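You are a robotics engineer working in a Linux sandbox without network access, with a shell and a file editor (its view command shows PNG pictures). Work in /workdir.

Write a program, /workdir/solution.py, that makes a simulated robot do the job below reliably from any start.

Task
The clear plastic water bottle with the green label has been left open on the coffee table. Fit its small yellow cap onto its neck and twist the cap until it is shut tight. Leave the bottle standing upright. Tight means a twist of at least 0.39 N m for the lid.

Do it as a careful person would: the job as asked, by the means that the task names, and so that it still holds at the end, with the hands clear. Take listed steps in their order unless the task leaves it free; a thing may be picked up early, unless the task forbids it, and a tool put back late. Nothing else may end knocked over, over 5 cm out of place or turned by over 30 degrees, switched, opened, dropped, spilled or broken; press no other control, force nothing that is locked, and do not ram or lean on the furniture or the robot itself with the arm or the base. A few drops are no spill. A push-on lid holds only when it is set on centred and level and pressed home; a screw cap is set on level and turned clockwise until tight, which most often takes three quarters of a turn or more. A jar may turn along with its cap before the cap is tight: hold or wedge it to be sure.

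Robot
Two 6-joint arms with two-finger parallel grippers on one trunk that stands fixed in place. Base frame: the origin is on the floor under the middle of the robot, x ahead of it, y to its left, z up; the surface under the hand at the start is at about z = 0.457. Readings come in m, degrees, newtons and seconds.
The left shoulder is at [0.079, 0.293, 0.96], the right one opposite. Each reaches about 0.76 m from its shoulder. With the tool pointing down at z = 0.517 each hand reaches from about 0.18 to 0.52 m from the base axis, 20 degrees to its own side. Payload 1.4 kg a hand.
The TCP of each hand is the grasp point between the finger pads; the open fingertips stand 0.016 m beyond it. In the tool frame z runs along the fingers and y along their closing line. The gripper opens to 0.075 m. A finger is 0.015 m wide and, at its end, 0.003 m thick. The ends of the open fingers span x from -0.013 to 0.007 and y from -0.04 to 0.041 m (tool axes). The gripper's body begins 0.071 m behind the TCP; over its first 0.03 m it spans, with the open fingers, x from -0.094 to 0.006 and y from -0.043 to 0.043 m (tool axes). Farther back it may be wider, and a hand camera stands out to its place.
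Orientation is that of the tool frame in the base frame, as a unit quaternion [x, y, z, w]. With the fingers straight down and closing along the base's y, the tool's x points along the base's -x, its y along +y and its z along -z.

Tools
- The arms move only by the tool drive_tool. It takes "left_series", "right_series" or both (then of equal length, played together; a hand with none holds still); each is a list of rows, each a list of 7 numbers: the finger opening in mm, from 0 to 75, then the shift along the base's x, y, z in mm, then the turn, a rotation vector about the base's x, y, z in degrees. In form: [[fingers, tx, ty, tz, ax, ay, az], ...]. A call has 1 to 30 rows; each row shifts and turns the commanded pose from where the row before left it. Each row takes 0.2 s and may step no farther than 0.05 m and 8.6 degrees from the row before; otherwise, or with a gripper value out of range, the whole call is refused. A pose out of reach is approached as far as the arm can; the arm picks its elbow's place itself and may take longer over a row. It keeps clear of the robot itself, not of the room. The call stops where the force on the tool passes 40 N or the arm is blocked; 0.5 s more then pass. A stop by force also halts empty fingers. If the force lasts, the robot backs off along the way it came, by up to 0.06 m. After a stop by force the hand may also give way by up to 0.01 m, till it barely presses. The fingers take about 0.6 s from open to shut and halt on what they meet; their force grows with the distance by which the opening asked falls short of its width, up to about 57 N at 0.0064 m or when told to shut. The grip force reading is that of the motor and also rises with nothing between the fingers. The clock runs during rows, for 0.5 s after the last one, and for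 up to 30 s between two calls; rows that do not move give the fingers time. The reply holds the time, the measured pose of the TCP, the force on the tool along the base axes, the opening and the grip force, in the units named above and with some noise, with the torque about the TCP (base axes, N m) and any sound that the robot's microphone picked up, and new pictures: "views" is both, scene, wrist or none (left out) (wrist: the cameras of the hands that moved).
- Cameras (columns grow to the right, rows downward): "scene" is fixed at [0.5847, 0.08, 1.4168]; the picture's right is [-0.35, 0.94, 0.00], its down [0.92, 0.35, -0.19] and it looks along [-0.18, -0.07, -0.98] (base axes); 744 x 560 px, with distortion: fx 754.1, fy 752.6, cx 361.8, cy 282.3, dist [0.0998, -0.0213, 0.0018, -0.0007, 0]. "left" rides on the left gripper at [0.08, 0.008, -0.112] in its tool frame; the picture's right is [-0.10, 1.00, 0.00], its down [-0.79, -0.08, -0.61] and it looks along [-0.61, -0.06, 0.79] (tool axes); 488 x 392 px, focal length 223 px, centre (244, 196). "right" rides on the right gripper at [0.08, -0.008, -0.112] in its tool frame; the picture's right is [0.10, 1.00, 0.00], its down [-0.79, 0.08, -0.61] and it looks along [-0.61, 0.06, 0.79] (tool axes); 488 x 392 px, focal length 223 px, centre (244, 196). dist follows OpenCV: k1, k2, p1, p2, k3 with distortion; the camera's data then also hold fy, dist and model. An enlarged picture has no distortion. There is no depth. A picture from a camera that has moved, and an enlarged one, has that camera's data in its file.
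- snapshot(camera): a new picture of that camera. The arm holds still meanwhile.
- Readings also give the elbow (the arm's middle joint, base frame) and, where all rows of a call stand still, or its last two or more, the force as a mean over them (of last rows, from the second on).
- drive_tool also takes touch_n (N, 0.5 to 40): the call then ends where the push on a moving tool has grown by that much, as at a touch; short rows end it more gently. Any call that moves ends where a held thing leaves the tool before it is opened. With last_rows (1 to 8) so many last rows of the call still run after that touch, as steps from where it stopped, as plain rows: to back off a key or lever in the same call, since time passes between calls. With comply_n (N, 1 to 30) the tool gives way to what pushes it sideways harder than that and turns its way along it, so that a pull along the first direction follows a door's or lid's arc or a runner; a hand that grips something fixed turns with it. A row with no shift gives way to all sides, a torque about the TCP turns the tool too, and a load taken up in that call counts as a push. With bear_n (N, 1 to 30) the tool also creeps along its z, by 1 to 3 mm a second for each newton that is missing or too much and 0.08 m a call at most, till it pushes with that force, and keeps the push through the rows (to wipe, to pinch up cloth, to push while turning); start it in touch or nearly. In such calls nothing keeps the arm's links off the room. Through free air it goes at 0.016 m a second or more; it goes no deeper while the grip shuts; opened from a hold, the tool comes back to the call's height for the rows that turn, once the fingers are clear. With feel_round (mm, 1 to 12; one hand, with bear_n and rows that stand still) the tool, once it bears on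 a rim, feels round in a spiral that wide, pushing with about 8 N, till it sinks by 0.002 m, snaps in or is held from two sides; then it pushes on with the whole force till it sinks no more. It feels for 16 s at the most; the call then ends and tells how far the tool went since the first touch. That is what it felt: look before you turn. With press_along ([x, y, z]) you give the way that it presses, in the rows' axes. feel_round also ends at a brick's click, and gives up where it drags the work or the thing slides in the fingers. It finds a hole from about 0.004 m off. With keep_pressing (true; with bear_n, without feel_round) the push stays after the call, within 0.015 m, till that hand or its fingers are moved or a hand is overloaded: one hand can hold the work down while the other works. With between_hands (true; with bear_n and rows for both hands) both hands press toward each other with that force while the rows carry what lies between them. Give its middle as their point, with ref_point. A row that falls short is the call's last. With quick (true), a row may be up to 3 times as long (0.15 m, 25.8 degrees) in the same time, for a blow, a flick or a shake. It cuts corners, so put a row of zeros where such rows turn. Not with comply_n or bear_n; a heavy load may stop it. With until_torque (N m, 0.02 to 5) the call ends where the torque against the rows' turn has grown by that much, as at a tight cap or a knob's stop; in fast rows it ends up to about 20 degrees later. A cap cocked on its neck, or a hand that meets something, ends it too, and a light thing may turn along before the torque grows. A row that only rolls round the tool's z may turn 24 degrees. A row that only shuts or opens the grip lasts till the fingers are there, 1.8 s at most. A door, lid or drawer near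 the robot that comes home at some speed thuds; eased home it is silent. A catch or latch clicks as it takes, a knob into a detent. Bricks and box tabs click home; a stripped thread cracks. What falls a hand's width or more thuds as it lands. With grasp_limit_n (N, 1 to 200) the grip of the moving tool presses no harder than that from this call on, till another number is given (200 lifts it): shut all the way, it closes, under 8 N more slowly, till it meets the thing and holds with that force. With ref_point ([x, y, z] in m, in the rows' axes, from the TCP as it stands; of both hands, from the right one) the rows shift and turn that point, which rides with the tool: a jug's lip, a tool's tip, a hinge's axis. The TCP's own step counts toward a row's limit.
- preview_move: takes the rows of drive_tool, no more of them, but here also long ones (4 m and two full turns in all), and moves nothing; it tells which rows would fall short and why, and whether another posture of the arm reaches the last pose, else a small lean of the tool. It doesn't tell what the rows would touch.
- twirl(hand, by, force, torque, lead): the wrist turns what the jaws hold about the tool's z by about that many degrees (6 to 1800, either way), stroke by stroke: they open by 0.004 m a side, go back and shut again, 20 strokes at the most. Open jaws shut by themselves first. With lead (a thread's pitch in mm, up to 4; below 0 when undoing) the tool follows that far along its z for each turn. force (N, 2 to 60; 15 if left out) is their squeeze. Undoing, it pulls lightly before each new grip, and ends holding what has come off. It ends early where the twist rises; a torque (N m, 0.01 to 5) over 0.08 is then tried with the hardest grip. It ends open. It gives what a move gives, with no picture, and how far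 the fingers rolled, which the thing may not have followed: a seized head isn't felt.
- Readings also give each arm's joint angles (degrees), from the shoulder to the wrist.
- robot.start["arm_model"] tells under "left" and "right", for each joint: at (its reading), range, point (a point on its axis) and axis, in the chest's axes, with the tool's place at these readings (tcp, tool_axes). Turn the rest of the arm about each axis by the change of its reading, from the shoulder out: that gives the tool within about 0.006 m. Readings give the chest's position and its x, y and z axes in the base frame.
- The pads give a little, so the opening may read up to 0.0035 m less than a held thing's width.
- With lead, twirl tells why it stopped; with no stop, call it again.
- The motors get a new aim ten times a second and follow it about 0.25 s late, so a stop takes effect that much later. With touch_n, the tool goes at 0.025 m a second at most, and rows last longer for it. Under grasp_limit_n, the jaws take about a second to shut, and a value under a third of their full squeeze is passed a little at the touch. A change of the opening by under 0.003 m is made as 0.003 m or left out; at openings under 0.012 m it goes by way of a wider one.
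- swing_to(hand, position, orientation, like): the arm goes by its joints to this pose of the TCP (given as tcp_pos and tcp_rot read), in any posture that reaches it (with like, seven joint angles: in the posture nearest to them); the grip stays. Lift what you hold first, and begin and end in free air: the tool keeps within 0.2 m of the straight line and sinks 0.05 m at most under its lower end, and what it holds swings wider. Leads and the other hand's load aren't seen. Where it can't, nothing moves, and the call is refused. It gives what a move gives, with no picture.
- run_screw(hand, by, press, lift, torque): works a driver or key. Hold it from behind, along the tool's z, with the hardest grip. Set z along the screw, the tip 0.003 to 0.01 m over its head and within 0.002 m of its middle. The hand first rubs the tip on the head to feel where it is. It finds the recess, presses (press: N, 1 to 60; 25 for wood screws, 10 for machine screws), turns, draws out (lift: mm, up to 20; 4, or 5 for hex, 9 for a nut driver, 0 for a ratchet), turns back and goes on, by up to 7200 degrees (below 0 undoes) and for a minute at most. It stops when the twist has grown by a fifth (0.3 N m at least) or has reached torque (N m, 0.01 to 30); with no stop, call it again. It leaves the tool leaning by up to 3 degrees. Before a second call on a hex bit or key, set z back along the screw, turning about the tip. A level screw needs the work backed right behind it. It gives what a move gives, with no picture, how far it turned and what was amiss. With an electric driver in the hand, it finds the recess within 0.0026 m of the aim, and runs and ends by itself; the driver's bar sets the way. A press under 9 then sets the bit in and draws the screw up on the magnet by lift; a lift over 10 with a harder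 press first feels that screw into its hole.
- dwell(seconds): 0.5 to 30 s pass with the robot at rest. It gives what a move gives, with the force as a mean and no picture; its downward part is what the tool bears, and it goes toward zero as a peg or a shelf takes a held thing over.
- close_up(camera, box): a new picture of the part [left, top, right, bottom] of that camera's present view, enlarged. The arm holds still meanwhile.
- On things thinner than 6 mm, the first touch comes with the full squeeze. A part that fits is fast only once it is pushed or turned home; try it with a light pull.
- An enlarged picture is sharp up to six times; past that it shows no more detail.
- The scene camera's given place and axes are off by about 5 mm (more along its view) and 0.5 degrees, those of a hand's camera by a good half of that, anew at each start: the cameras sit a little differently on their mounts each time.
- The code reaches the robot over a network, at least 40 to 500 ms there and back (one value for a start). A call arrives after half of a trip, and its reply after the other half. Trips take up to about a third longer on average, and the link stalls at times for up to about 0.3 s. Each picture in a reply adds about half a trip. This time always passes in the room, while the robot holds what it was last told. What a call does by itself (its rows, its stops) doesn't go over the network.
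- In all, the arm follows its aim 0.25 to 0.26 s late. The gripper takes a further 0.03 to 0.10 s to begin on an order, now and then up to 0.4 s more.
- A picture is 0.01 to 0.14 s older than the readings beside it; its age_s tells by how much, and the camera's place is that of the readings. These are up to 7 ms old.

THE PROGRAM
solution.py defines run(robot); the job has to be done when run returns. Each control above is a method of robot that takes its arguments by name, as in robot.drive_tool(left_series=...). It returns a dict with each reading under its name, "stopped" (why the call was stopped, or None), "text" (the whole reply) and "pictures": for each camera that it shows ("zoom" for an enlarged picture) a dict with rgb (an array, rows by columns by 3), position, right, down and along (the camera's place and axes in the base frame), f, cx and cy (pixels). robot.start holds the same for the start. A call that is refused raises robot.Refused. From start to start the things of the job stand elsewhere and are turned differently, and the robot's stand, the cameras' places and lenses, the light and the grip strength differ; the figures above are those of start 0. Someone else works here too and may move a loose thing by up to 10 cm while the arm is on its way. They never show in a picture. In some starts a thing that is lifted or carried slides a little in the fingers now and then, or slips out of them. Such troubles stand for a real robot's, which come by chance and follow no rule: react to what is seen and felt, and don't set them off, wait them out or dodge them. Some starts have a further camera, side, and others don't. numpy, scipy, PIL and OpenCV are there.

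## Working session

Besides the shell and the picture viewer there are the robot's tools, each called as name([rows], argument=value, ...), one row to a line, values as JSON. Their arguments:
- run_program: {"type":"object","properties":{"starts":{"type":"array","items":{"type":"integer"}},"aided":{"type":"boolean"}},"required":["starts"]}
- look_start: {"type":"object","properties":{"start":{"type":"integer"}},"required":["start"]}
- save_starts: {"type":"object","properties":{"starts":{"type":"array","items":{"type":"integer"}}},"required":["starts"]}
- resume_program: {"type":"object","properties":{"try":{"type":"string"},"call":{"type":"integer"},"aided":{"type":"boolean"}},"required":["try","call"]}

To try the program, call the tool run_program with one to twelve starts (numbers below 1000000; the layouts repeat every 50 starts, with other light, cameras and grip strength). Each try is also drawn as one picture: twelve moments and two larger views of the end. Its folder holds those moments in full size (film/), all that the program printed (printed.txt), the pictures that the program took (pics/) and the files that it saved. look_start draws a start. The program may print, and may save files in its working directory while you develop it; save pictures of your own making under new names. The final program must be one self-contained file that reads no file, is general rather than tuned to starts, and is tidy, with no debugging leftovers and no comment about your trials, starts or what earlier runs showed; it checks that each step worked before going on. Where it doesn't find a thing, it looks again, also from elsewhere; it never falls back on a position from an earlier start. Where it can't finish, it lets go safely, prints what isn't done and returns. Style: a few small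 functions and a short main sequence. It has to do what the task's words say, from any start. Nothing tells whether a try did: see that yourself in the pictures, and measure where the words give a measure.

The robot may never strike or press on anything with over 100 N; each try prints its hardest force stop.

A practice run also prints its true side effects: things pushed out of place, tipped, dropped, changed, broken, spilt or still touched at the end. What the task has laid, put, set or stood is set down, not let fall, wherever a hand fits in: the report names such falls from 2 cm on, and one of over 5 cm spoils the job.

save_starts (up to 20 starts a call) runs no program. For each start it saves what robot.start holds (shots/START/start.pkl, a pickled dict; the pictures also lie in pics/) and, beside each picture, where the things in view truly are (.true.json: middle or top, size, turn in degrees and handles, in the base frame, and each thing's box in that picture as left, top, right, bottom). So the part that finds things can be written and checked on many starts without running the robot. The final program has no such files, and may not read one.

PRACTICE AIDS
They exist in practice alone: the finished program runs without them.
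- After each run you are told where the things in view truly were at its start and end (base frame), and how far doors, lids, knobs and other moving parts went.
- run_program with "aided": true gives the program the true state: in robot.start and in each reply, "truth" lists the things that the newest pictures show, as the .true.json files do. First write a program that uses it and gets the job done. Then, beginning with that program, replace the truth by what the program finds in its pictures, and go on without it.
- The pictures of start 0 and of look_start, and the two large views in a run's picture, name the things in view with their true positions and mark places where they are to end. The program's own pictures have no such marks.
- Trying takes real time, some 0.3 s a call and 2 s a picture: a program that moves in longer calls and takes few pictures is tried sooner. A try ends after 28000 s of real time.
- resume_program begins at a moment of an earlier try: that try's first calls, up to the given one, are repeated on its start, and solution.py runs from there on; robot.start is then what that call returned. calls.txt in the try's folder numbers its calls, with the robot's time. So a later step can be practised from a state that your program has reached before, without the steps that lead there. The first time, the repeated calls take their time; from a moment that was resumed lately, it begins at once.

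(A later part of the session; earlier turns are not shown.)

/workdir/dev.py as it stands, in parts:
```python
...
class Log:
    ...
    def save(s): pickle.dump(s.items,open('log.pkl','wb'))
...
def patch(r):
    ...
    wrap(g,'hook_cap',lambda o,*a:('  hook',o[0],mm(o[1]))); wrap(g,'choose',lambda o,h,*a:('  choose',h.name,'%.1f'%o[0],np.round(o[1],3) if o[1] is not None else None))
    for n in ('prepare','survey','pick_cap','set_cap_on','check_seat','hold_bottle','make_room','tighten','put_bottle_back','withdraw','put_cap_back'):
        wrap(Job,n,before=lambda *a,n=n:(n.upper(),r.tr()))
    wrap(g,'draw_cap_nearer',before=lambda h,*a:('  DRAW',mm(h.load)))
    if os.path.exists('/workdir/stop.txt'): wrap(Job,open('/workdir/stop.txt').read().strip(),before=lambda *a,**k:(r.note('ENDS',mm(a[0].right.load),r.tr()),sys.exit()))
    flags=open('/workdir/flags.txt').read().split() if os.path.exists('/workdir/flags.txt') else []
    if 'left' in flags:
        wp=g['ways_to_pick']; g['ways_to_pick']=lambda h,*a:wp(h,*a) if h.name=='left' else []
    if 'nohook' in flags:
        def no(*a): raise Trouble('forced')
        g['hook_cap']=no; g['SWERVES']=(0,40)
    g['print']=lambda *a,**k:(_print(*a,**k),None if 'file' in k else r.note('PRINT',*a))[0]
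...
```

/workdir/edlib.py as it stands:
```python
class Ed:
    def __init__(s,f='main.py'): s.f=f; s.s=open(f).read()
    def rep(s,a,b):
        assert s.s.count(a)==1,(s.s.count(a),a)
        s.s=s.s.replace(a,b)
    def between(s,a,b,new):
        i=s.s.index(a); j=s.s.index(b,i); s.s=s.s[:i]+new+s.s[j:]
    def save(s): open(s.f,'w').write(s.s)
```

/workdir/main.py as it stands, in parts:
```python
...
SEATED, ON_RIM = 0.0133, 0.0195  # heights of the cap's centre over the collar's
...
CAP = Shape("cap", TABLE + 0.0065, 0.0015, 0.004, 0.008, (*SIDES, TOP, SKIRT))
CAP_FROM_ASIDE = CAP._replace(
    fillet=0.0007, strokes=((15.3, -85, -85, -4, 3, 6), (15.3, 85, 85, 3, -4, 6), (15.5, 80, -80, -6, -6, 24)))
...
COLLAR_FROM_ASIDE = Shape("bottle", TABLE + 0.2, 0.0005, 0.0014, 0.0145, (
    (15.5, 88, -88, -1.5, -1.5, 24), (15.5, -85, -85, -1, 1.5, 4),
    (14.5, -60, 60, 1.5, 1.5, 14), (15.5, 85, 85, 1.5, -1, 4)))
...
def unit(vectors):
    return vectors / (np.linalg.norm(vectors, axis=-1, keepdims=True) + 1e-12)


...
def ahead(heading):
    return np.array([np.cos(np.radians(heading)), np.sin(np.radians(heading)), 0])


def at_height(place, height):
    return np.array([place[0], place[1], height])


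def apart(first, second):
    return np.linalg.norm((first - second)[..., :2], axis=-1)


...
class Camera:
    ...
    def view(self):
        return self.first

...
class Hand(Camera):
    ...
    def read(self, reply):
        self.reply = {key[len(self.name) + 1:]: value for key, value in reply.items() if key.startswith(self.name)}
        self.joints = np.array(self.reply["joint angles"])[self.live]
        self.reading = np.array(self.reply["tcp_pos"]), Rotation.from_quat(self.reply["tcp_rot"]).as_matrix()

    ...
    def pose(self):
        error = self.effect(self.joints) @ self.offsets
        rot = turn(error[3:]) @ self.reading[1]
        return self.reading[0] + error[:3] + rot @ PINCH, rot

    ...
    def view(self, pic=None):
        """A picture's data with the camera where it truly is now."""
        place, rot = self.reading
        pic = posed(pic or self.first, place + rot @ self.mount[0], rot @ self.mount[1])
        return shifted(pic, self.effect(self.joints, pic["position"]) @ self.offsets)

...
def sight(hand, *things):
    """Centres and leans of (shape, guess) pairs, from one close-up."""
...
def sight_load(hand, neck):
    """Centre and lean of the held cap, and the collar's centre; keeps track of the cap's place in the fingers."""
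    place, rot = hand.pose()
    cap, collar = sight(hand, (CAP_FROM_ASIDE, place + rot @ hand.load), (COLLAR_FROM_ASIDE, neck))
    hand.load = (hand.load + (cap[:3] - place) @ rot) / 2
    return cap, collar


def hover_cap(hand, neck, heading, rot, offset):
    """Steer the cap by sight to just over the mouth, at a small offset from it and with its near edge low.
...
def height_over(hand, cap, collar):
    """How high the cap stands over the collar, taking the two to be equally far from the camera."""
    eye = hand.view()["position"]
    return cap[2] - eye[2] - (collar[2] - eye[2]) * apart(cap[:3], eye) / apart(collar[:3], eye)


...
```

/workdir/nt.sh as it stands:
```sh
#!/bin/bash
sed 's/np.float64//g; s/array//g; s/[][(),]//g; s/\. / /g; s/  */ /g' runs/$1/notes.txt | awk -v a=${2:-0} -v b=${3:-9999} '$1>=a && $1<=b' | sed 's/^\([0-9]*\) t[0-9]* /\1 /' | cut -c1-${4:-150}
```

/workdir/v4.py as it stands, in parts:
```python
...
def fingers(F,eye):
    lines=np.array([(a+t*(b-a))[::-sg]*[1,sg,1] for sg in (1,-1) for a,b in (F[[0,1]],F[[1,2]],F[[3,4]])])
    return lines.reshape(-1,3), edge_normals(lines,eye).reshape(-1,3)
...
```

```bash
cd /workdir; cat > e.py <<'EOF'
from edlib import Ed
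e=Ed()
e.between('def sight_load(','def hover_cap(','''def sight_load(hand, neck):
    """Centre and lean of the held cap, and the collar's centre; keeps track of the cap's place in the fingers.

    The fingers' shade can make the cap seem smaller and so farther off, hence its distance is kept within the pads.
    """
    place, rot = hand.pose()
    cap, collar = sight(hand, (CAP_FROM_ASIDE, place + rot @ hand.load), (COLLAR_FROM_ASIDE, neck))
    ray = unit(cap[:3] - hand.view()["position"])
    beyond = (cap[:3] - place) @ ray
    cap[:3] += ray * (np.clip(beyond, -0.005, 0.005) - beyond)
    hand.load = (hand.load + (cap[:3] - place) @ rot) / 2
    return cap, collar


''')
e.rep('''        sunk = height_over(hand, cap, collar) < ON_RIM - 0.003
''','''        sunk = height_over(hand, cap, collar) < ON_RIM - 0.003 and apart(cap[:3], collar[:3]) < 0.008
''')
e.rep('''        if hand.load[2] > 0.006:
''','''        if (cap - hand.pose()[0]) @ ahead(heading) > 0.004:
''')
e.save()
EOF
python3 e.py; cat main.py dev.py > solution.py; for d in runs/02[5-9]* runs/03*; do grep -B2 "hook True" $d/notes.txt 2>/dev/null | grep rel | awk '{printf "%s/%s ", $4,$5}'; done; echo
```

```text
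-0.9/-0.7 -0.5/0.0 0.1/-0.1 0.8/0.1 -1.6/0.6 -0.4/-0.4 -0.2/-0.0 0.2/-0.1 0.8/0.1 -1.2/-0.2 -0.3/0.0 0.0/-0.1 1.0/0.1 0.9/-0.7 1.2/0.1 0.1/-0.1 0.6/0.0 -0.3/-0.1 0.1/-0.0 0.3/-0.0 -0.1/0.0 0.3/-0.8 -0.3/-0.1 0.1/0.1 -0.2/0.6 -1.8/-0.0 0.2/-0.0 1.3/0.6 -1.3/-0.1 1.9/0.6 0.1/0.0 3.7/0.0 0.1/-0.4 -7.1/-1.1 
```

run_program(starts=[69], aided=true)

```text
start 69: the program ran to its end; ended at 246 s after 159 calls; force stops 0; side effects: none; picture: runs/039_start69/film.png
truly, at the start (base frame, m): water bottle middle [0.364, -0.035, 0.563], turned -125.0 degrees; cologne pump middle [0.345, 0.263, 0.621], slid to -0.0 (shut 0.0, open 0.014); lid middle [0.481, -0.085, 0.463], turned -135.0 degrees; lemon cologne bottle middle [0.354, 0.255, 0.526], turned -135.0 degrees
truly, at the end (base frame, m): water bottle middle [0.376, -0.023, 0.563], turned -124.0 degrees; cologne pump middle [0.345, 0.263, 0.621], slid to -0.0 (shut 0.0, open 0.014); lemon cologne bottle middle [0.354, 0.255, 0.526], turned -135.0 degrees; lid middle [0.376, -0.023, 0.667], turned -12.0 degrees; turkish delight middle [0.462, 0.406, 0.478], turned -135.0 degrees; turkish delight middle [0.484, 0.385, 0.478], turned -119.0 degrees; turkish delight middle [0.505, 0.363, 0.478], turned -103.0 degrees; turkish delight middle [0.485, 0.429, 0.478], turned -127.0 degrees; turkish delight middle [0.506, 0.407, 0.478], turned -111.0 degrees; meze plate middle [0.495, 0.396, 0.47], turned -135.0 degrees; turkish delight middle [0.528, 0.386, 0.478], turned -96.0 degrees; backgammon checker middle [0.338, 0.519, 0.469], turned -135.0 degrees; backgammon checker middle [0.363, 0.544, 0.469], turned -135.0 degrees; backgammon checker middle [0.118, 0.299, 0.469], turned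 -135.0 degrees
truly, parts that move: cologne pump slides from 0 (shut) to 14 (open) mm: -0 at the start, -0 to -0 on the way, -0 at the end; television remote channel four key slides from 0 (shut) to 3 (open) mm: -0 at the start, -0 to -0 on the way, -0 at the end; television remote channel three key slides from 0 (shut) to 3 (open) mm: -0 at the start, -0 to -0 on the way, -0 at the end; air conditioner remote power key slides from 0 (shut) to 3 (open) mm: -0 at the start, -0 to -0 on the way, -0 at the end; television remote channel two key slides from 0 (shut) to 3 (open) mm: -0 at the start, -0 to -0 on the way, -0 at the end; television remote channel one key slides from 0 (shut) to 3 (open) mm: -0 at the start, -0 to -0 on the way, -0 at the end; television remote last channel key slides from 0 (shut) to 3 (open) mm: -0 at the start, -0 to -0 on the way, -0 at the end; television remote softer key slides from 0 (shut) to 3 (open) mm: -0 at the start, -0 to -0 on the way, -0 at the end
```

```bash
cd /workdir; ./nt.sh 039_start69 20 60 150 | grep -v happ; sed -i 's/and apart(cap\[:3\], collar\[:3\]) < 0.008/and apart(cap[:3], collar[:3]) < 0.006/' main.py
python3 - <<'EOF'
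s=open('/workdir/dev.py').read()
s=s.replace("    if 'nohook' in flags:","    if 'nodraw' in flags: g['draw_cap_nearer']=lambda h,R:at_height(h.pose()[0]+R@h.load,CAP.height)\n    if 'nohook' in flags:")
open('/workdir/dev.py','w').write(s)
EOF
echo "left nodraw" > flags.txt; echo hold_bottle > stop.txt; echo "038_start69 31" > replay.txt; cat main.py dev.py > solution.py; sed -n 28,34p runs/038_start69/calls.txt | cut -c1-120
```

```text
20 grain -8.6 4.3 -1.2 0.2 0.2 0.1 sd 0.9 0.4 0.6
21 measure cap ok 473.3 -90.9 461.3 d 3.4 -3.7 -2.2 lean -0 -0 q0.89 l1.00 | lid 481 -85 463 y-135 t0 bot 364 -35 563 y-125 t0
22 settle left 472.6 -91.9 486.9 miss 1 1 0 sag -0.1 0.7 -1.1 0.4 -0.1 -0.1
23 measure cap ok 473.3 -92.9 461.1 d -0 -2 -0.2 lean -0 -0 q0.87 l1.00 | lid 481 -85 463 y-135 t0 bot 364 -35 563 y-125 t0
26 settle left 467.9 -88.4 461.7 miss 5 -5 2 6 -5 2 5 -5 2 sag 0 -0.5 0.6 -0 0 -0.1
27 grip 0 20 left 467.8 -88.8 462.7 lag 1.7 -0.2 1.3 F -3.6 4.4 5.8 w 0.0308 15.8
27 DRAW -2.5 0 5.2
29 settle left 458.7 -59.5 464.4 miss -2 5 -2 -2 4 -2 sag -0.3 0.2 0.1 2 0.3 -0.2
30 grip 55 left 457.4 -58 463.2 lag 1.4 -8.1 4.7 F -0.1 -2.8 -2.2 w 0.0548 0.0
33 settle left 460.9 -63 487.1 miss 6 -7 7 4 -3 5 -1 -2 2 sag -0.1 -0.1 -0.5 -0 0.2 -0 
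34 measure cap ok 460.2 -67.4 462.3 d -0.1 -2.6 -1.2 lean 0 -0 q0.84 l1.00 | lid 467 -61 463 y-135 t0 bot 364 -35 563 y-125 t0
37 settle left 461.4 -67.2 464.6 miss -4 2 -3 -3 1 -2 -1 0 1 sag -0.1 0.2 -0.3 0.2 0.2 -0 
38 grip 0 20 left 460.7 -67 463.8 lag 5.5 -3.7 6.5 F -4.8 4.5 6.0 w 0.031 15.3
39 nudge -4.3 14.4 30 left 443.3 -45.8 478.1 lag -7.4 3.2 -8.9 F 4.0 -3.0 -5.4 w 0.031 16.0
39 SET_CAP_ON | lid 450 -40 477 y-136 t2 bot 364 -35 563 y-125 t0
40 nudge 0 0 268.9 left 450.3 -47.3 747 lag -1.3 2.1 -8.7 F 2.1 -1.4 -2.4 w 0.031 15.5
41 choose left 0.0 -48.758
43 grain None
44 measure bottle ok 357.6 -38 654.2 d 2 -3.1 -2.8 lean -0 -0 q0.89 l0.93 | lid 360 -31 740 y-111 t3 bot 364 -35 563 y-125 t0
47 rel -0.8 -0.7 37.0 L -0.6 -8.7 T -0.7 -0.7 35.0 t8/0 N 0.8 0.4 1.0 lag 0.6 ld 1.0 -0.0 1.2 q 81 83
49 rel -1.6 -0.7 30.5 L -0.4 -8.0 T -2.1 -0.8 29.0 t8/0 N 0.4 0.2 0.9 lag -0.4 ld 1.0 0.1 1.5 q 80 82
51 rel -3.1 -0.7 24.4 L -0.2 -7.8 T -4.2 -0.3 23.0 t8/0 N -0.4 0.5 0.3 lag -1.6 ld 0.8 0.2 1.8 q 80 81
53 rel -3.2 -0.6 20.3 L -0.2 -8.0 T -4.2 -0.3 19.0 t8/0 N -0.5 1.1 0.5 lag 0.6 ld 1.0 0.3 2.1 q 81 80
55 rel -1.2 -0.4 19.0 L -0.2 -8.4 T -1.4 -0.1 18.0 t8/0 N -0.7 1.1 0.8 lag 1.5 ld 1.0 0.4 2.1 q 79 81
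57 rel 0.4 -0.4 17.6 L -0.1 -8.0 T 0.0 0.0 17.0 t8/0 N -0.4 0.9 0.6 lag 2.0 ld 1.1 0.3 1.7 q 81 79
59 rel 0.3 -0.0 15.6 L -0.2 -8.0 T -0.7 -0.7 15.0 t8/0 N -0.3 1.2 0.6 lag 2.0 ld 0.8 0.2 2.0 q 78 80
59 hook True -0.3 -0.3 0 
60 grip 55 left 358.5 -37.1 673.7 lag -1.5 0.7 2.6 F -1.1 0.8 2.1 w 0.055 0.1
28 51.2 s preview_move
29 53.3 s drive_tool
30 53.5 s snapshot
31 54.5 s close_up
32 56.5 s drive_tool
33 57.7 s drive_tool
34 57.9 s close_up
```

resume_program(try="038_start69", call=31, aided=true)

```text
start 69: the program ran to its end; ended at 97 s after 32 calls; force stops 0; side effects: none; picture: runs/040_start69/film.png
truly, at the start (base frame, m): water bottle middle [0.364, -0.035, 0.563], turned -125.0 degrees; cologne pump middle [0.345, 0.263, 0.621], slid to -0.0 (shut 0.0, open 0.014); lid middle [0.481, -0.085, 0.463], turned -135.0 degrees; lemon cologne bottle middle [0.354, 0.255, 0.526], turned -135.0 degrees
truly, at the end (base frame, m): water bottle middle [0.364, -0.035, 0.563], turned -125.0 degrees; lid middle [0.364, -0.035, 0.67], turned -112.0 degrees; cologne pump middle [0.345, 0.263, 0.621], slid to -0.0 (shut 0.0, open 0.014); lemon cologne bottle middle [0.354, 0.255, 0.526], turned -135.0 degrees; television remote channel three key middle [0.553, 0.132, 0.477], slid to -0.0 (shut 0.0, open 0.003); television remote channel four key middle [0.57, 0.115, 0.477], slid to -0.0 (shut 0.0, open 0.003); handset drawer middle [0.29, 0.042, 0.361], slid to 0.0 (shut 0.0, open 0.208); television remote channel one key middle [0.57, 0.148, 0.477], slid to -0.0 (shut 0.0, open 0.003); television remote channel two key middle [0.587, 0.132, 0.477], slid to -0.0 (shut 0.0, open 0.003); television remote softer key middle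 [0.591, 0.17, 0.477], slid to -0.0 (shut 0.0, open 0.003); television remote last channel key middle [0.608, 0.153, 0.477], slid to -0.0 (shut 0.0, open 0.003); air conditioner remote power key middle [0.658, 0.049, 0.477], slid to -0.0 (shut 0.0, open 0.003); television remote middle [0.608, 0.17, 0.466], turned -45.0 degrees; television remote louder key middle [0.614, 0.192, 0.477], slid to -0.0 (shut 0.0, open 0.003); television remote next channel key middle [0.631, 0.175, 0.477], slid to -0.0 (shut 0.0, open 0.003); air conditioner remote warmer key middle [0.684, 0.093, 0.477], slid to -0.0 (shut 0.0, open 0.003)
truly, parts that move: cologne pump slides from 0 (shut) to 14 (open) mm: -0 at the start, -0 to -0 on the way, -0 at the end; television remote channel four key slides from 0 (shut) to 3 (open) mm: -0 at the start, -0 to -0 on the way, -0 at the end; television remote channel three key slides from 0 (shut) to 3 (open) mm: -0 at the start, -0 to -0 on the way, -0 at the end; air conditioner remote power key slides from 0 (shut) to 3 (open) mm: -0 at the start, -0 to -0 on the way, -0 at the end; television remote channel two key slides from 0 (shut) to 3 (open) mm: -0 at the start, -0 to -0 on the way, -0 at the end; television remote channel one key slides from 0 (shut) to 3 (open) mm: -0 at the start, -0 to -0 on the way, -0 at the end; television remote last channel key slides from 0 (shut) to 3 (open) mm: -0 at the start, -0 to -0 on the way, -0 at the end; television remote softer key slides from 0 (shut) to 3 (open) mm: -0 at the start, -0 to -0 on the way, -0 at the end
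```

```bash
cd /workdir; ./nt.sh 040_start69 31 80 150; rm -f stop.txt flags.txt
```

```text
31 measure bottle ok 357.4 -38 654.1 d 1.9 -3.2 -2.9 lean -0 -0 q0.89 l0.92 | lid 365 -36 741 y-112 t4 bot 364 -35 563 y-125 t0
34 rel 18.0 -1.5 35.2 L -0.6 -4.8 T -0.7 -0.7 36.0 t8/0 N 0.9 0.9 1.2 lag 1.0 ld -4.2 0.0 5.7 q 76 82
36 rel 16.8 -1.6 30.1 L -0.7 -4.4 T -0.7 -0.7 31.0 t8/0 N -0.2 0.3 0.8 lag 1.1 ld -3.0 0.3 5.3 q 74 82
38 rel 17.9 -1.4 24.3 L -0.2 -4.2 T -2.1 -0.8 26.0 t8/0 N 0.3 -0.1 0.5 lag 0.9 ld -2.4 0.1 5.0 q 78 81
40 rel 14.8 -1.7 21.1 L -1.1 -5.2 T 0.7 -0.7 22.0 t8/0 N 0.0 0.4 0.6 lag 2.8 ld -2.0 0.3 5.0 q 74 79
40 happ 21.3
42 rel 19.3 -1.6 20.5 L -0.6 -5.2 T 1.5 -1.3 21.0 t9/0 N 0.6 0.2 0.4 lag 4.4 ld -2.1 0.1 4.7 q 69 82
42 happ 20.9
44 rel 20.4 -1.6 20.8 L -0.4 -5.6 T 5.0 -0.4 22.0 t9/2 N 5.2 0.6 1.6 lag 7.3 ld -1.9 0.2 4.8 q 70 78
44 happ 21.1
44 hook False -0.4 -0.4 0 
45 nudge 0 0 30 left 354.8 -34.3 696.8 lag -1.3 -0 -4.2 F 1.0 -1.9 -4.6 w 0.0308 15.2
48 rel 23.0 -1.4 37.9 L -0.2 -4.2 T 2.2 -0.6 39.0 t8/0 N 0.2 0.2 -0.1 lag 1.4 ld -1.9 0.4 4.7 q 79 84
50 rel 19.6 -1.5 34.5 L -0.8 -4.9 T 1.4 0.1 35.0 t8/0 N -0.3 1.1 -0.1 lag 2.5 ld -1.7 0.5 4.9 q 74 80
52 rel 20.1 -0.4 28.5 L -0.2 -4.4 T -0.7 0.7 30.0 t8/0 N -0.1 0.8 0.0 lag 1.9 ld -1.8 0.5 4.8 q 76 82
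54 rel 15.0 -0.5 20.8 L -0.4 -3.9 T -3.6 0.5 22.0 t8/0 N 0.2 0.3 0.7 lag -0.2 ld -1.8 0.6 4.8 q 71 81
56 rel 18.7 -0.5 21.0 L -0.1 -4.3 T -1.4 -0.1 22.0 t8/0 N 0.3 -0.5 0.5 lag -0.1 ld -1.9 0.6 4.8 q 73 80
58 rel 18.2 -0.4 16.5 L -0.1 -4.3 T -0.7 0.7 18.0 t8/0 N -0.5 -0.6 0.4 lag 1.4 ld -1.8 0.7 4.8 q 75 80
58 happ 16.7
60 rel 16.0 -0.7 13.6 L -0.7 -4.0 T -0.7 0.7 15.0 t7/0 N -0.8 -0.5 0.8 lag 0.5 ld -1.8 0.7 4.8 q 75 77
60 happ 13.9
60 hook True 0.4 0.3 0 
61 grip 55 left 352.9 -33 672.7 lag -0.7 0.7 2 F -0.1 0.7 2.5 w 0.0548 0.0
62 nudge 0 0 30 left 352.1 -32.1 696.1 lag -1.6 1.6 -4.6 F 0.5 -1.7 -3.5 w 0.0548 0.1
62 CHECK_SEAT | lid 364 -35 670 y-112 t0 bot 364 -35 563 y-125 t0
63 rel 1.2 -0.0 13.6 L -0.4 -0.0 T 0.0 0.0 13.0 t0/0 N -0.4 -1.5 0.1 lag -5.2 ld -1.9 0.5 4.7 q 86 79
63 happ 14.0
63 ENDS 0 0 0 | lid 364 -35 670 y-112 t0 bot 364 -35 563 y-125 t0
```

```bash
cd /workdir; cp main.py main_v10.py; cat main.py dev.py > solution.py; ls flags.txt stop.txt 2>&1
```

```text
ls: cannot access 'flags.txt': No such file or directory
ls: cannot access 'stop.txt': No such file or directory
```

run_program(starts=[151,152,154,157,158,159,160,161,164,171,173,303], aided=true)

```text
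start 151: the program ran to its end; ended at 175 s after 119 calls; force stops 0; side effects: none; picture: runs/041_start151/film.png
truly, at the start (base frame, m): water bottle middle [0.479, 0.114, 0.563], turned -88.0 degrees; cologne pump middle [0.416, 0.333, 0.621], slid to -0.0 (shut 0.0, open 0.014); lemon cologne bottle middle [0.424, 0.325, 0.526], turned -135.0 degrees; lid middle [0.552, -0.014, 0.463], turned -135.0 degrees; backgammon checker middle [0.188, 0.369, 0.469], turned -135.0 degrees; television remote channel three key middle [0.624, 0.202, 0.477], slid to -0.0 (shut 0.0, open 0.003); backgammon checker middle [0.163, 0.344, 0.469], turned -135.0 degrees
truly, at the end (base frame, m): water bottle middle [0.48, 0.112, 0.563], turned -94.0 degrees; cologne pump middle [0.416, 0.333, 0.621], slid to -0.0 (shut 0.0, open 0.014); lid middle [0.48, 0.112, 0.667], turned -29.0 degrees; lemon cologne bottle middle [0.424, 0.325, 0.526], turned -135.0 degrees; backgammon checker middle [0.188, 0.369, 0.469], turned -135.0 degrees; backgammon checker middle [0.163, 0.344, 0.469], turned -135.0 degrees; die middle [0.237, 0.52, 0.471], turned -80.0 degrees
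truly, parts that move: cologne pump slides from 0 (shut) to 14 (open) mm: -0 at the start, -0 to -0 on the way, -0 at the end; television remote channel three key slides from 0 (shut) to 3 (open) mm: -0 at the start, -0 to -0 on the way, -0 at the end; television remote channel four key slides from 0 (shut) to 3 (open) mm: -0 at the start, -0 to -0 on the way, -0 at the end; television remote channel one key slides from 0 (shut) to 3 (open) mm: -0 at the start, -0 to -0 on the way, -0 at the end; television remote channel two key slides from 0 (shut) to 3 (open) mm: -0 at the start, -0 to -0 on the way, -0 at the end; handset drawer slides from 0 (shut) to 208 (open) mm: 0 at the start, 0 to 0 on the way, 0 at the end; air conditioner remote power key slides from 0 (shut) to 3 (open) mm: -0 at the start, -0 to -0 on the way, -0 at the end; television remote last channel key slides from 0 (shut) to 3 (open) mm: -0 at the start, -0 to -0 on the way, -0 at the end

start 152: the program ran to its end; ended at 174 s after 118 calls; force stops 0; side effects: none; picture: runs/041_start152/film.png
truly, at the start (base frame, m): water bottle middle [0.503, 0.125, 0.563], turned -108.0 degrees; cologne pump middle [0.381, 0.298, 0.621], slid to -0.0 (shut 0.0, open 0.014); lemon cologne bottle middle [0.389, 0.29, 0.526], turned -135.0 degrees; lid middle [0.516, -0.049, 0.463], turned -135.0 degrees
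truly, at the end (base frame, m): water bottle middle [0.503, 0.125, 0.563], turned -114.0 degrees; cologne pump middle [0.381, 0.298, 0.621], slid to -0.0 (shut 0.0, open 0.014); lid middle [0.503, 0.125, 0.667], turned -16.0 degrees; lemon cologne bottle middle [0.389, 0.29, 0.526], turned -135.0 degrees; turkish delight middle [0.498, 0.441, 0.478], turned -135.0 degrees; turkish delight middle [0.519, 0.42, 0.478], turned -119.0 degrees; backgammon checker middle [0.153, 0.334, 0.469], turned -135.0 degrees; turkish delight middle [0.54, 0.399, 0.478], turned -103.0 degrees; die middle [0.202, 0.484, 0.471], turned -80.0 degrees; turkish delight middle [0.52, 0.464, 0.478], turned -127.0 degrees; turkish delight middle [0.541, 0.443, 0.478], turned -111.0 degrees; meze plate middle [0.53, 0.431, 0.47], turned -135.0 degrees; backgammon checker middle [0.373, 0.554, 0.469], turned -135.0 degrees; backgammon checker middle [0.128, 0.309, 0.469], turned -135.0 degrees
truly, parts that move: cologne pump slides from 0 (shut) to 14 (open) mm: -0 at the start, -0 to -0 on the way, -0 at the end; television remote channel three key slides from 0 (shut) to 3 (open) mm: -0 at the start, -0 to -0 on the way, -0 at the end; television remote channel four key slides from 0 (shut) to 3 (open) mm: -0 at the start, -0 to -0 on the way, -0 at the end; television remote channel one key slides from 0 (shut) to 3 (open) mm: -0 at the start, -0 to -0 on the way, -0 at the end; television remote channel two key slides from 0 (shut) to 3 (open) mm: -0 at the start, -0 to -0 on the way, -0 at the end; television remote softer key slides from 0 (shut) to 3 (open) mm: -0 at the start, -0 to -0 on the way, -0 at the end; television remote last channel key slides from 0 (shut) to 3 (open) mm: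 -0 at the start, -0 to -0 on the way, -0 at the end; air conditioner remote power key slides from 0 (shut) to 3 (open) mm: -0 at the start, -0 to -0 on the way, -0 at the end

start 154: the program ran to its end; ended at 234 s after 126 calls; force stops 0; side effects: none; picture: runs/041_start154/film.png
truly, at the start (base frame, m): water bottle middle [0.452, 0.05, 0.563], turned 114.0 degrees; cologne pump middle [0.416, 0.333, 0.621], slid to -0.0 (shut 0.0, open 0.014); lemon cologne bottle middle [0.424, 0.325, 0.526], turned -135.0 degrees; lid middle [0.552, -0.014, 0.463], turned -135.0 degrees
truly, at the end (base frame, m): water bottle middle [0.453, 0.051, 0.563], turned 112.0 degrees; cologne pump middle [0.416, 0.333, 0.621], slid to -0.0 (shut 0.0, open 0.014); lemon cologne bottle middle [0.424, 0.325, 0.526], turned -135.0 degrees; lid middle [0.453, 0.051, 0.667], turned -42.0 degrees; backgammon checker middle [0.188, 0.369, 0.469], turned -135.0 degrees; backgammon checker middle [0.163, 0.344, 0.469], turned -135.0 degrees; die middle [0.237, 0.52, 0.471], turned -80.0 degrees
truly, parts that move: cologne pump slides from 0 (shut) to 14 (open) mm: -0 at the start, -0 to -0 on the way, -0 at the end; television remote channel three key slides from 0 (shut) to 3 (open) mm: -0 at the start, -0 to -0 on the way, -0 at the end; television remote channel four key slides from 0 (shut) to 3 (open) mm: -0 at the start, -0 to -0 on the way, -0 at the end; television remote channel one key slides from 0 (shut) to 3 (open) mm: -0 at the start, -0 to -0 on the way, -0 at the end; television remote channel two key slides from 0 (shut) to 3 (open) mm: -0 at the start, -0 to -0 on the way, -0 at the end; air conditioner remote power key slides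 from 0 (shut) to 3 (open) mm: -0 at the start, -0 to -0 on the way, -0 at the end; television remote softer key slides from 0 (shut) to 3 (open) mm: -0 at the start, -0 to -0 on the way, -0 at the end; television remote last channel key slides from 0 (shut) to 3 (open) mm: -0 at the start, -0 to -0 on the way, -0 at the end

start 157: the program ran to its end; ended at 180 s after 128 calls; force stops 0; side effects: none; picture: runs/041_start157/film.png
truly, at the start (base frame, m): water bottle middle [0.484, 0.142, 0.563], turned 76.0 degrees; cologne pump middle [0.416, 0.333, 0.621], slid to -0.0 (shut 0.0, open 0.014); lemon cologne bottle middle [0.424, 0.325, 0.526], turned -135.0 degrees
truly, at the end (base frame, m): water bottle middle [0.484, 0.142, 0.563], turned 70.0 degrees; cologne pump middle [0.416, 0.333, 0.621], slid to -0.0 (shut 0.0, open 0.014); lid middle [0.484, 0.142, 0.667], turned -25.0 degrees; lemon cologne bottle middle [0.424, 0.325, 0.526], turned -135.0 degrees; backgammon checker middle [0.188, 0.369, 0.469], turned -135.0 degrees; backgammon checker middle [0.163, 0.344, 0.469], turned -135.0 degrees; die middle [0.237, 0.52, 0.471], turned -80.0 degrees
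truly, parts that move: cologne pump slides from 0 (shut) to 14 (open) mm: -0 at the start, -0 to -0 on the way, -0 at the end; television remote channel three key slides from 0 (shut) to 3 (open) mm: -0 at the start, -0 to -0 on the way, -0 at the end; television remote channel four key slides from 0 (shut) to 3 (open) mm: -0 at the start, -0 to -0 on the way, -0 at the end; television remote channel one key slides from 0 (shut) to 3 (open) mm: -0 at the start, -0 to -0 on the way, -0 at the end; air conditioner remote power key slides from 0 (shut) to 3 (open) mm: -0 at the start, -0 to -0 on the way, -0 at the end; television remote channel two key slides from 0 (shut) to 3 (open) mm: -0 at the start, -0 to -0 on the way, -0 at the end; television remote last channel key slides from 0 (shut) to 3 (open) mm: -0 at the start, -0 to -0 on the way, -0 at the end; air conditioner remote warmer key slides from 0 (shut) to 3 (open) mm: -0 at the start, -0 to -0 on the way, -0 at the end

start 158: the program ran to its end; ended at 570 s after 384 calls; force stops 0; side effects: water bottle was pushed out of place; picture: runs/041_start158/film.png
truly, at the start (base frame, m): water bottle middle [0.287, 0.003, 0.563], turned 47.0 degrees; cologne pump middle [0.381, 0.298, 0.621], slid to -0.0 (shut 0.0, open 0.014); lemon cologne bottle middle [0.389, 0.29, 0.526], turned -135.0 degrees; television remote channel three key middle [0.588, 0.167, 0.477], slid to -0.0 (shut 0.0, open 0.003); television remote channel one key middle [0.605, 0.184, 0.477], slid to -0.0 (shut 0.0, open 0.003); television remote channel four key middle [0.605, 0.15, 0.477], slid to -0.0 (shut 0.0, open 0.003); television remote channel two key middle [0.622, 0.167, 0.477], slid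 to -0.0 (shut 0.0, open 0.003); television remote softer key middle [0.626, 0.205, 0.477], slid to -0.0 (shut 0.0, open 0.003); television remote last channel key middle [0.643, 0.188, 0.477], slid to -0.0 (shut 0.0, open 0.003); lid middle [0.516, -0.049, 0.463], turned -135.0 degrees; television remote louder key middle [0.649, 0.228, 0.477], slid to -0.0 (shut 0.0, open 0.003); television remote middle [0.643, 0.205, 0.466], turned -45.0 degrees; turkish delight middle [0.54, 0.399, 0.478], turned -103.0 degrees; television remote next channel key middle [0.666, 0.211, 0.477], slid to -0.0 (shut 0.0, open 0.003); turkish delight middle [0.519, 0.42, 0.478], turned -119.0 degrees; television remote mute key middle [0.672, 0.234, 0.477], slid to -0.0 (shut 0.0, open 0.003)
truly, at the end (base frame, m): water bottle middle [0.419, 0.058, 0.563], turned 30.0 degrees; cologne pump middle [0.381, 0.298, 0.621], slid to -0.0 (shut 0.0, open 0.014); lid middle [0.419, 0.058, 0.668], turned 118.0 degrees; lemon cologne bottle middle [0.389, 0.29, 0.526], turned -135.0 degrees; backgammon checker middle [0.153, 0.334, 0.469], turned -135.0 degrees; turkish delight middle [0.498, 0.441, 0.478], turned -135.0 degrees; turkish delight middle [0.519, 0.42, 0.478], turned -119.0 degrees; die middle [0.202, 0.484, 0.471], turned -80.0 degrees; backgammon checker middle [0.128, 0.309, 0.469], turned -135.0 degrees; turkish delight middle [0.54, 0.399, 0.478], turned -103.0 degrees; turkish delight middle [0.52, 0.464, 0.478], turned -127.0 degrees
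truly, parts that move: cologne pump slides from 0 (shut) to 14 (open) mm: -0 at the start, -0 to -0 on the way, -0 at the end; television remote channel three key slides from 0 (shut) to 3 (open) mm: -0 at the start, -0 to -0 on the way, -0 at the end; television remote channel one key slides from 0 (shut) to 3 (open) mm: -0 at the start, -0 to -0 on the way, -0 at the end; television remote channel four key slides from 0 (shut) to 3 (open) mm: -0 at the start, -0 to -0 on the way, -0 at the end; television remote channel two key slides from 0 (shut) to 3 (open) mm: -0 at the start, -0 to -0 on the way, -0 at the end; television remote softer key slides from 0 (shut) to 3 (open) mm: -0 at the start, -0 to -0 on the way, -0 at the end; television remote last channel key slides from 0 (shut) to 3 (open) mm: -0 at the start, -0 to -0 on the way, -0 at the end; television remote louder key slides from 0 (shut) to 3 (open) mm: -0 at the start, -0 to -0 on the way, -0 at the end
close_bottle: the bottle is out of sight
close_bottle: the bottle is out of sight
close_bottle: the cap is not between the fingers
close_bottle: the bottle is out of sight
close_bottle: the bottle is out of sight
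close_bottle: the bottle is out of sight
close_bottle: the bottle is out of sight
close_bottle: the bottle is out of sight
Not done: the cap is not on tight.

start 159: the program ran to its end; ended at 163 s after 118 calls; force stops 0; side effects: none; picture: runs/041_start159/film.png
truly, at the start (base frame, m): water bottle middle [0.325, 0.035, 0.563], turned -75.0 degrees; cologne pump middle [0.381, 0.369, 0.621], slid to -0.0 (shut 0.0, open 0.014); lemon cologne bottle middle [0.389, 0.361, 0.526], turned -135.0 degrees
truly, at the end (base frame, m): water bottle middle [0.325, 0.034, 0.563], turned -75.0 degrees; cologne pump middle [0.381, 0.369, 0.621], slid to -0.0 (shut 0.0, open 0.014); lid middle [0.325, 0.034, 0.667], turned -4.0 degrees; lemon cologne bottle middle [0.389, 0.361, 0.526], turned -135.0 degrees; backgammon checker middle [0.153, 0.405, 0.469], turned -135.0 degrees; backgammon checker middle [0.128, 0.38, 0.469], turned -135.0 degrees
truly, parts that move: cologne pump slides from 0 (shut) to 14 (open) mm: -0 at the start, -0 to -0 on the way, -0 at the end; television remote channel four key slides from 0 (shut) to 3 (open) mm: -0 at the start, -0 to -0 on the way, -0 at the end; television remote channel three key slides from 0 (shut) to 3 (open) mm: -0 at the start, -0 to -0 on the way, -0 at the end; air conditioner remote power key slides from 0 (shut) to 3 (open) mm: -0 at the start, -0 to -0 on the way, -0 at the end; television remote channel two key slides from 0 (shut) to 3 (open) mm: -0 at the start, -0 to -0 on the way, -0 at the end; television remote channel one key slides from 0 (shut) to 3 (open) mm: -0 at the start, -0 to -0 on the way, -0 at the end; television remote last channel key slides from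 0 (shut) to 3 (open) mm: -0 at the start, -0 to -0 on the way, -0 at the end; air conditioner remote warmer key slides from 0 (shut) to 3 (open) mm: -0 at the start, -0 to -0 on the way, -0 at the end

start 160: the program ran to its end; ended at 181 s after 117 calls; force stops 0; side effects: none; picture: runs/041_start160/film.png
truly, at the start (base frame, m): water bottle middle [0.417, 0.004, 0.563], turned -178.0 degrees; cologne pump middle [0.345, 0.263, 0.621], slid to -0.0 (shut 0.0, open 0.014); lemon cologne bottle middle [0.354, 0.255, 0.526], turned -135.0 degrees; television remote channel three key middle [0.553, 0.132, 0.477], slid to -0.0 (shut 0.0, open 0.003); television remote channel one key middle [0.57, 0.148, 0.477], slid to -0.0 (shut 0.0, open 0.003); television remote channel four key middle [0.57, 0.115, 0.477], slid to -0.0 (shut 0.0, open 0.003); television remote channel two key middle [0.587, 0.132, 0.477], slid to -0.0 (shut 0.0, open 0.003); television remote softer key middle [0.591, 0.17, 0.477], slid to -0.0 (shut 0.0, open 0.003); television remote last channel key middle [0.608, 0.153, 0.477], slid to -0.0 (shut 0.0, open 0.003); television remote louder key middle [0.614, 0.192, 0.477], slid to -0.0 (shut 0.0, open 0.003); television remote middle [0.608, 0.17, 0.466], turned -45.0 degrees; lid middle [0.481, -0.085, 0.463], turned -135.0 degrees; television remote next channel key middle [0.631, 0.175, 0.477], slid to -0.0 (shut 0.0, open 0.003); turkish delight middle [0.505, 0.363, 0.478], turned -103.0 degrees; television remote mute key middle [0.637, 0.199, 0.477], slid to -0.0 (shut 0.0, open 0.003); turkish delight middle [0.484, 0.385, 0.478], turned -119.0 degrees
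truly, at the end (base frame, m): water bottle middle [0.418, 0.005, 0.563], turned -178.0 degrees; cologne pump middle [0.345, 0.263, 0.621], slid to -0.0 (shut 0.0, open 0.014); lemon cologne bottle middle [0.354, 0.255, 0.526], turned -135.0 degrees; lid middle [0.418, 0.005, 0.667], turned -26.0 degrees; turkish delight middle [0.462, 0.406, 0.478], turned -135.0 degrees; turkish delight middle [0.484, 0.385, 0.478], turned -119.0 degrees; turkish delight middle [0.505, 0.363, 0.478], turned -103.0 degrees; turkish delight middle [0.485, 0.429, 0.478], turned -127.0 degrees; turkish delight middle [0.506, 0.407, 0.478], turned -111.0 degrees; meze plate middle [0.495, 0.396, 0.47], turned -135.0 degrees; turkish delight middle [0.528, 0.386, 0.478], turned -96.0 degrees; backgammon checker middle [0.338, 0.519, 0.469], turned -135.0 degrees; backgammon checker middle [0.118, 0.299, 0.469], turned -135.0 degrees; backgammon checker middle [0.363, 0.544, 0.469], turned -135.0 degrees
truly, parts that move: cologne pump slides from 0 (shut) to 14 (open) mm: -0 at the start, -0 to -0 on the way, -0 at the end; television remote channel three key slides from 0 (shut) to 3 (open) mm: -0 at the start, -0 to -0 on the way, -0 at the end; television remote channel one key slides from 0 (shut) to 3 (open) mm: -0 at the start, -0 to -0 on the way, -0 at the end; television remote channel four key slides from 0 (shut) to 3 (open) mm: -0 at the start, -0 to -0 on the way, -0 at the end; television remote channel two key slides from 0 (shut) to 3 (open) mm: -0 at the start, -0 to -0 on the way, -0 at the end; television remote softer key slides from 0 (shut) to 3 (open) mm: -0 at the start, -0 to -0 on the way, -0 at the end; television remote last channel key slides from 0 (shut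) to 3 (open) mm: -0 at the start, -0 to -0 on the way, -0 at the end; television remote louder key slides from 0 (shut) to 3 (open) mm: -0 at the start, -0 to -0 on the way, -0 at the end

start 161: the program ran to its end; ended at 192 s after 127 calls; force stops 0; side effects: none; picture: runs/041_start161/film.png
truly, at the start (base frame, m): water bottle middle [0.358, 0.024, 0.563], turned 38.0 degrees; cologne pump middle [0.345, 0.333, 0.621], slid to -0.0 (shut 0.0, open 0.014); lemon cologne bottle middle [0.354, 0.325, 0.526], turned -135.0 degrees; television remote channel three key middle [0.553, 0.202, 0.477], slid to -0.0 (shut 0.0, open 0.003); television remote channel four key middle [0.57, 0.185, 0.477], slid to -0.0 (shut 0.0, open 0.003); television remote channel one key middle [0.57, 0.219, 0.477], slid to -0.0 (shut 0.0, open 0.003); television remote channel two key middle [0.587, 0.202, 0.477], slid to -0.0 (shut 0.0, open 0.003); television remote softer key middle [0.591, 0.24, 0.477], slid to -0.0 (shut 0.0, open 0.003); lid middle [0.481, -0.014, 0.463], turned -135.0 degrees; television remote last channel key middle [0.608, 0.223, 0.477], slid to -0.0 (shut 0.0, open 0.003); television remote louder key middle [0.614, 0.263, 0.477], slid to -0.0 (shut 0.0, open 0.003); television remote middle [0.608, 0.24, 0.466], turned -45.0 degrees; television remote next channel key middle [0.631, 0.246, 0.477], slid to -0.0 (shut 0.0, open 0.003); turkish delight middle [0.505, 0.434, 0.478], turned -103.0 degrees; television remote mute key middle [0.637, 0.269, 0.477], slid to -0.0 (shut 0.0, open 0.003)
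truly, at the end (base frame, m): water bottle middle [0.359, 0.025, 0.563], turned 38.0 degrees; cologne pump middle [0.345, 0.333, 0.621], slid to -0.0 (shut 0.0, open 0.014); lemon cologne bottle middle [0.354, 0.325, 0.526], turned -135.0 degrees; lid middle [0.359, 0.025, 0.667], turned -39.0 degrees; turkish delight middle [0.462, 0.477, 0.478], turned -135.0 degrees; turkish delight middle [0.484, 0.455, 0.478], turned -119.0 degrees; turkish delight middle [0.505, 0.434, 0.478], turned -103.0 degrees; turkish delight middle [0.485, 0.499, 0.478], turned -127.0 degrees; turkish delight middle [0.506, 0.478, 0.478], turned -111.0 degrees; meze plate middle [0.495, 0.467, 0.47], turned -135.0 degrees; turkish delight middle [0.528, 0.457, 0.478], turned -96.0 degrees; backgammon checker middle [0.118, 0.369, 0.469], turned -135.0 degrees
truly, parts that move: cologne pump slides from 0 (shut) to 14 (open) mm: -0 at the start, -0 to -0 on the way, -0 at the end; television remote channel three key slides from 0 (shut) to 3 (open) mm: -0 at the start, -0 to -0 on the way, -0 at the end; television remote channel four key slides from 0 (shut) to 3 (open) mm: -0 at the start, -0 to -0 on the way, -0 at the end; television remote channel one key slides from 0 (shut) to 3 (open) mm: -0 at the start, -0 to -0 on the way, -0 at the end; television remote channel two key slides from 0 (shut) to 3 (open) mm: -0 at the start, -0 to -0 on the way, -0 at the end; television remote softer key slides from 0 (shut) to 3 (open) mm: -0 at the start, -0 to -0 on the way, -0 at the end; television remote last channel key slides from 0 (shut) to 3 (open) mm: -0 at the start, -0 to -0 on the way, -0 at the end; television remote louder key slides from 0 (shut) to 3 (open) mm: -0 at the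 start, -0 to -0 on the way, -0 at the end

start 164: the program ran to its end; ended at 723 s after 488 calls; force stops 0; side effects: water bottle was pushed out of place; picture: runs/041_start164/film.png
truly, at the start (base frame, m): water bottle middle [0.47, 0.207, 0.563], turned -21.0 degrees; cologne pump middle [0.381, 0.369, 0.621], slid to -0.0 (shut 0.0, open 0.014); lemon cologne bottle middle [0.389, 0.361, 0.526], turned -135.0 degrees; lid middle [0.516, 0.021, 0.463], turned -135.0 degrees
truly, at the end (base frame, m): water bottle middle [0.437, 0.089, 0.563], turned -5.0 degrees; cologne pump middle [0.381, 0.369, 0.621], slid to -0.0 (shut 0.0, open 0.014); lid middle [0.437, 0.089, 0.667], turned -9.0 degrees; lemon cologne bottle middle [0.389, 0.361, 0.526], turned -135.0 degrees; backgammon checker middle [0.153, 0.405, 0.469], turned -135.0 degrees; backgammon checker middle [0.128, 0.38, 0.469], turned -135.0 degrees
truly, parts that move: cologne pump slides from 0 (shut) to 14 (open) mm: -0 at the start, -0 to -0 on the way, -0 at the end; television remote channel three key slides from 0 (shut) to 3 (open) mm: -0 at the start, -0 to -0 on the way, -0 at the end; television remote channel four key slides from 0 (shut) to 3 (open) mm: -0 at the start, -0 to -0 on the way, -0 at the end; air conditioner remote power key slides from 0 (shut) to 3 (open) mm: -0 at the start, -0 to -0 on the way, -0 at the end; television remote channel two key slides from 0 (shut) to 3 (open) mm: -0 at the start, -0 to -0 on the way, -0 at the end; television remote channel one key slides from 0 (shut) to 3 (open) mm: -0 at the start, -0 to -0 on the way, -0 at the end; television remote last channel key slides from 0 (shut) to 3 (open) mm: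 -0 at the start, -0 to -0 on the way, -0 at the end; air conditioner remote warmer key slides from 0 (shut) to 3 (open) mm: -0 at the start, -0 to -0 on the way, -0 at the end
close_bottle: the bottle is no longer where it was
close_bottle: the bottle is no longer where it was
close_bottle: the bottle is out of sight
close_bottle: the bottle is no longer where it was
close_bottle: the left hand has no room to twist
close_bottle: the cap is not between the fingers
close_bottle: the bottle is out of sight
close_bottle: the bottle is no longer where it was
Not done: the cap is not on tight.

start 171: the program ran to its end; ended at 167 s after 120 calls; force stops 0; side effects: none; picture: runs/041_start171/film.png
truly, at the start (base frame, m): water bottle middle [0.45, 0.091, 0.563], turned 72.0 degrees; cologne pump middle [0.381, 0.298, 0.621], slid to -0.0 (shut 0.0, open 0.014); lemon cologne bottle middle [0.389, 0.29, 0.526], turned -135.0 degrees; lid middle [0.516, -0.049, 0.463], turned -135.0 degrees
truly, at the end (base frame, m): water bottle middle [0.452, 0.091, 0.563], turned 67.0 degrees; cologne pump middle [0.381, 0.298, 0.621], slid to -0.0 (shut 0.0, open 0.014); lid middle [0.452, 0.091, 0.667], turned -25.0 degrees; lemon cologne bottle middle [0.389, 0.29, 0.526], turned -135.0 degrees; backgammon checker middle [0.153, 0.334, 0.469], turned -135.0 degrees; turkish delight middle [0.498, 0.441, 0.478], turned -135.0 degrees; die middle [0.202, 0.484, 0.471], turned -80.0 degrees; backgammon checker middle [0.128, 0.309, 0.469], turned -135.0 degrees; turkish delight middle [0.519, 0.42, 0.478], turned -119.0 degrees; turkish delight middle [0.54, 0.399, 0.478], turned -103.0 degrees; turkish delight middle [0.52, 0.464, 0.478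], turned -127.0 degrees; die middle [0.198, 0.523, 0.471], turned -115.0 degrees
truly, parts that move: cologne pump slides from 0 (shut) to 14 (open) mm: -0 at the start, -0 to -0 on the way, -0 at the end; television remote channel three key slides from 0 (shut) to 3 (open) mm: -0 at the start, -0 to -0 on the way, -0 at the end; television remote channel four key slides from 0 (shut) to 3 (open) mm: -0 at the start, -0 to -0 on the way, -0 at the end; television remote channel one key slides from 0 (shut) to 3 (open) mm: -0 at the start, -0 to -0 on the way, -0 at the end; television remote channel two key slides from 0 (shut) to 3 (open) mm: -0 at the start, -0 to -0 on the way, -0 at the end; television remote softer key slides from 0 (shut) to 3 (open) mm: -0 at the start, -0 to -0 on the way, -0 at the end; air conditioner remote power key slides from 0 (shut) to 3 (open) mm: -0 at the start, -0 to -0 on the way, -0 at the end; television remote last channel key slides from 0 (shut) to 3 (open) mm: -0 at the start, -0 to -0 on the way, -0 at the end

start 173: the program ran to its end; ended at 173 s after 128 calls; force stops 0; side effects: none; picture: runs/041_start173/film.png
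truly, at the start (base frame, m): water bottle middle [0.351, 0.153, 0.563], turned -54.0 degrees; cologne pump middle [0.416, 0.333, 0.621], slid to -0.0 (shut 0.0, open 0.014); lemon cologne bottle middle [0.424, 0.325, 0.526], turned -135.0 degrees
truly, at the end (base frame, m): water bottle middle [0.351, 0.154, 0.563], turned -55.0 degrees; cologne pump middle [0.416, 0.333, 0.621], slid to -0.0 (shut 0.0, open 0.014); lid middle [0.351, 0.154, 0.667], turned -13.0 degrees; lemon cologne bottle middle [0.424, 0.325, 0.526], turned -135.0 degrees; backgammon checker middle [0.188, 0.369, 0.469], turned -135.0 degrees; backgammon checker middle [0.163, 0.344, 0.469], turned -135.0 degrees; die middle [0.237, 0.52, 0.471], turned -80.0 degrees
truly, parts that move: cologne pump slides from 0 (shut) to 14 (open) mm: -0 at the start, -0 to -0 on the way, -0 at the end; television remote channel four key slides from 0 (shut) to 3 (open) mm: -0 at the start, -0 to -0 on the way, -0 at the end; television remote channel three key slides from 0 (shut) to 3 (open) mm: -0 at the start, -0 to -0 on the way, -0 at the end; air conditioner remote power key slides from 0 (shut) to 3 (open) mm: -0 at the start, -0 to -0 on the way, -0 at the end; television remote channel two key slides from 0 (shut) to 3 (open) mm: -0 at the start, -0 to -0 on the way, -0 at the end; television remote channel one key slides from 0 (shut) to 3 (open) mm: -0 at the start, -0 to -0 on the way, -0 at the end; television remote last channel key slides from 0 (shut) to 3 (open) mm: -0 at the start, -0 to -0 on the way, -0 at the end; air conditioner remote warmer key slides from 0 (shut) to 3 (open) mm: -0 at the start, -0 to -0 on the way, -0 at the end

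start 303: the program ran to its end; ended at 217 s after 155 calls; force stops 0; side effects: none; picture: runs/041_start303/film.png
truly, at the start (base frame, m): water bottle middle [0.593, 0.05, 0.563], turned -73.0 degrees; cologne pump middle [0.452, 0.298, 0.621], slid to -0.0 (shut 0.0, open 0.014); lemon cologne bottle middle [0.46, 0.29, 0.526], turned -135.0 degrees; backgammon checker middle [0.224, 0.334, 0.469], turned -135.0 degrees; backgammon checker middle [0.199, 0.309, 0.469], turned -135.0 degrees; lid middle [0.587, -0.049, 0.463], turned -135.0 degrees; television remote channel three key middle [0.659, 0.167, 0.477], slid to -0.0 (shut 0.0, open 0.003); turkish delight middle [0.59, 0.42, 0.478], turned -119.0 degrees; turkish delight middle [0.611, 0.399, 0.478], turned -103.0 degrees; turkish delight middle [0.569, 0.441, 0.478], turned -135.0 degrees; television remote channel one key middle [0.676, 0.184, 0.477], slid to -0.0 (shut 0.0, open 0.003); television remote channel four key middle [0.676, 0.15, 0.477], slid to -0.0 (shut 0.0, open 0.003)
truly, at the end (base frame, m): water bottle middle [0.582, 0.055, 0.563], turned -73.0 degrees; cologne pump middle [0.452, 0.298, 0.621], slid to -0.0 (shut 0.0, open 0.014); lemon cologne bottle middle [0.46, 0.29, 0.526], turned -135.0 degrees; backgammon checker middle [0.224, 0.334, 0.469], turned -135.0 degrees; backgammon checker middle [0.199, 0.309, 0.469], turned -135.0 degrees; die middle [0.272, 0.484, 0.471], turned -80.0 degrees; lid middle [0.582, 0.055, 0.667], turned -30.0 degrees; die middle [0.269, 0.523, 0.471], turned -115.0 degrees; backgammon case middle [0.266, 0.512, 0.471], turned -45.0 degrees
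truly, parts that move: cologne pump slides from 0 (shut) to 14 (open) mm: -0 at the start, -0 to -0 on the way, -0 at the end; television remote channel three key slides from 0 (shut) to 3 (open) mm: -0 at the start, -0 to -0 on the way, -0 at the end; television remote channel one key slides from 0 (shut) to 3 (open) mm: -0 at the start, -0 to -0 on the way, -0 at the end; television remote channel four key slides from 0 (shut) to 3 (open) mm: -0 at the start, -0 to -0 on the way, -0 at the end; television remote channel two key slides from 0 (shut) to 3 (open) mm: -0 at the start, -0 to -0 on the way, -0 at the end; air conditioner remote power key slides from 0 (shut) to 3 (open) mm: -0 at the start, -0 to -0 on the way, -0 at the end; television remote last channel key slides from 0 (shut) to 3 (open) mm: -0 at the start, -0 to -0 on the way, -0 at the end; television remote softer key slides from 0 (shut) to 3 (open) mm: -0 at the start, -0 to -0 on the way, -0 at the end
```

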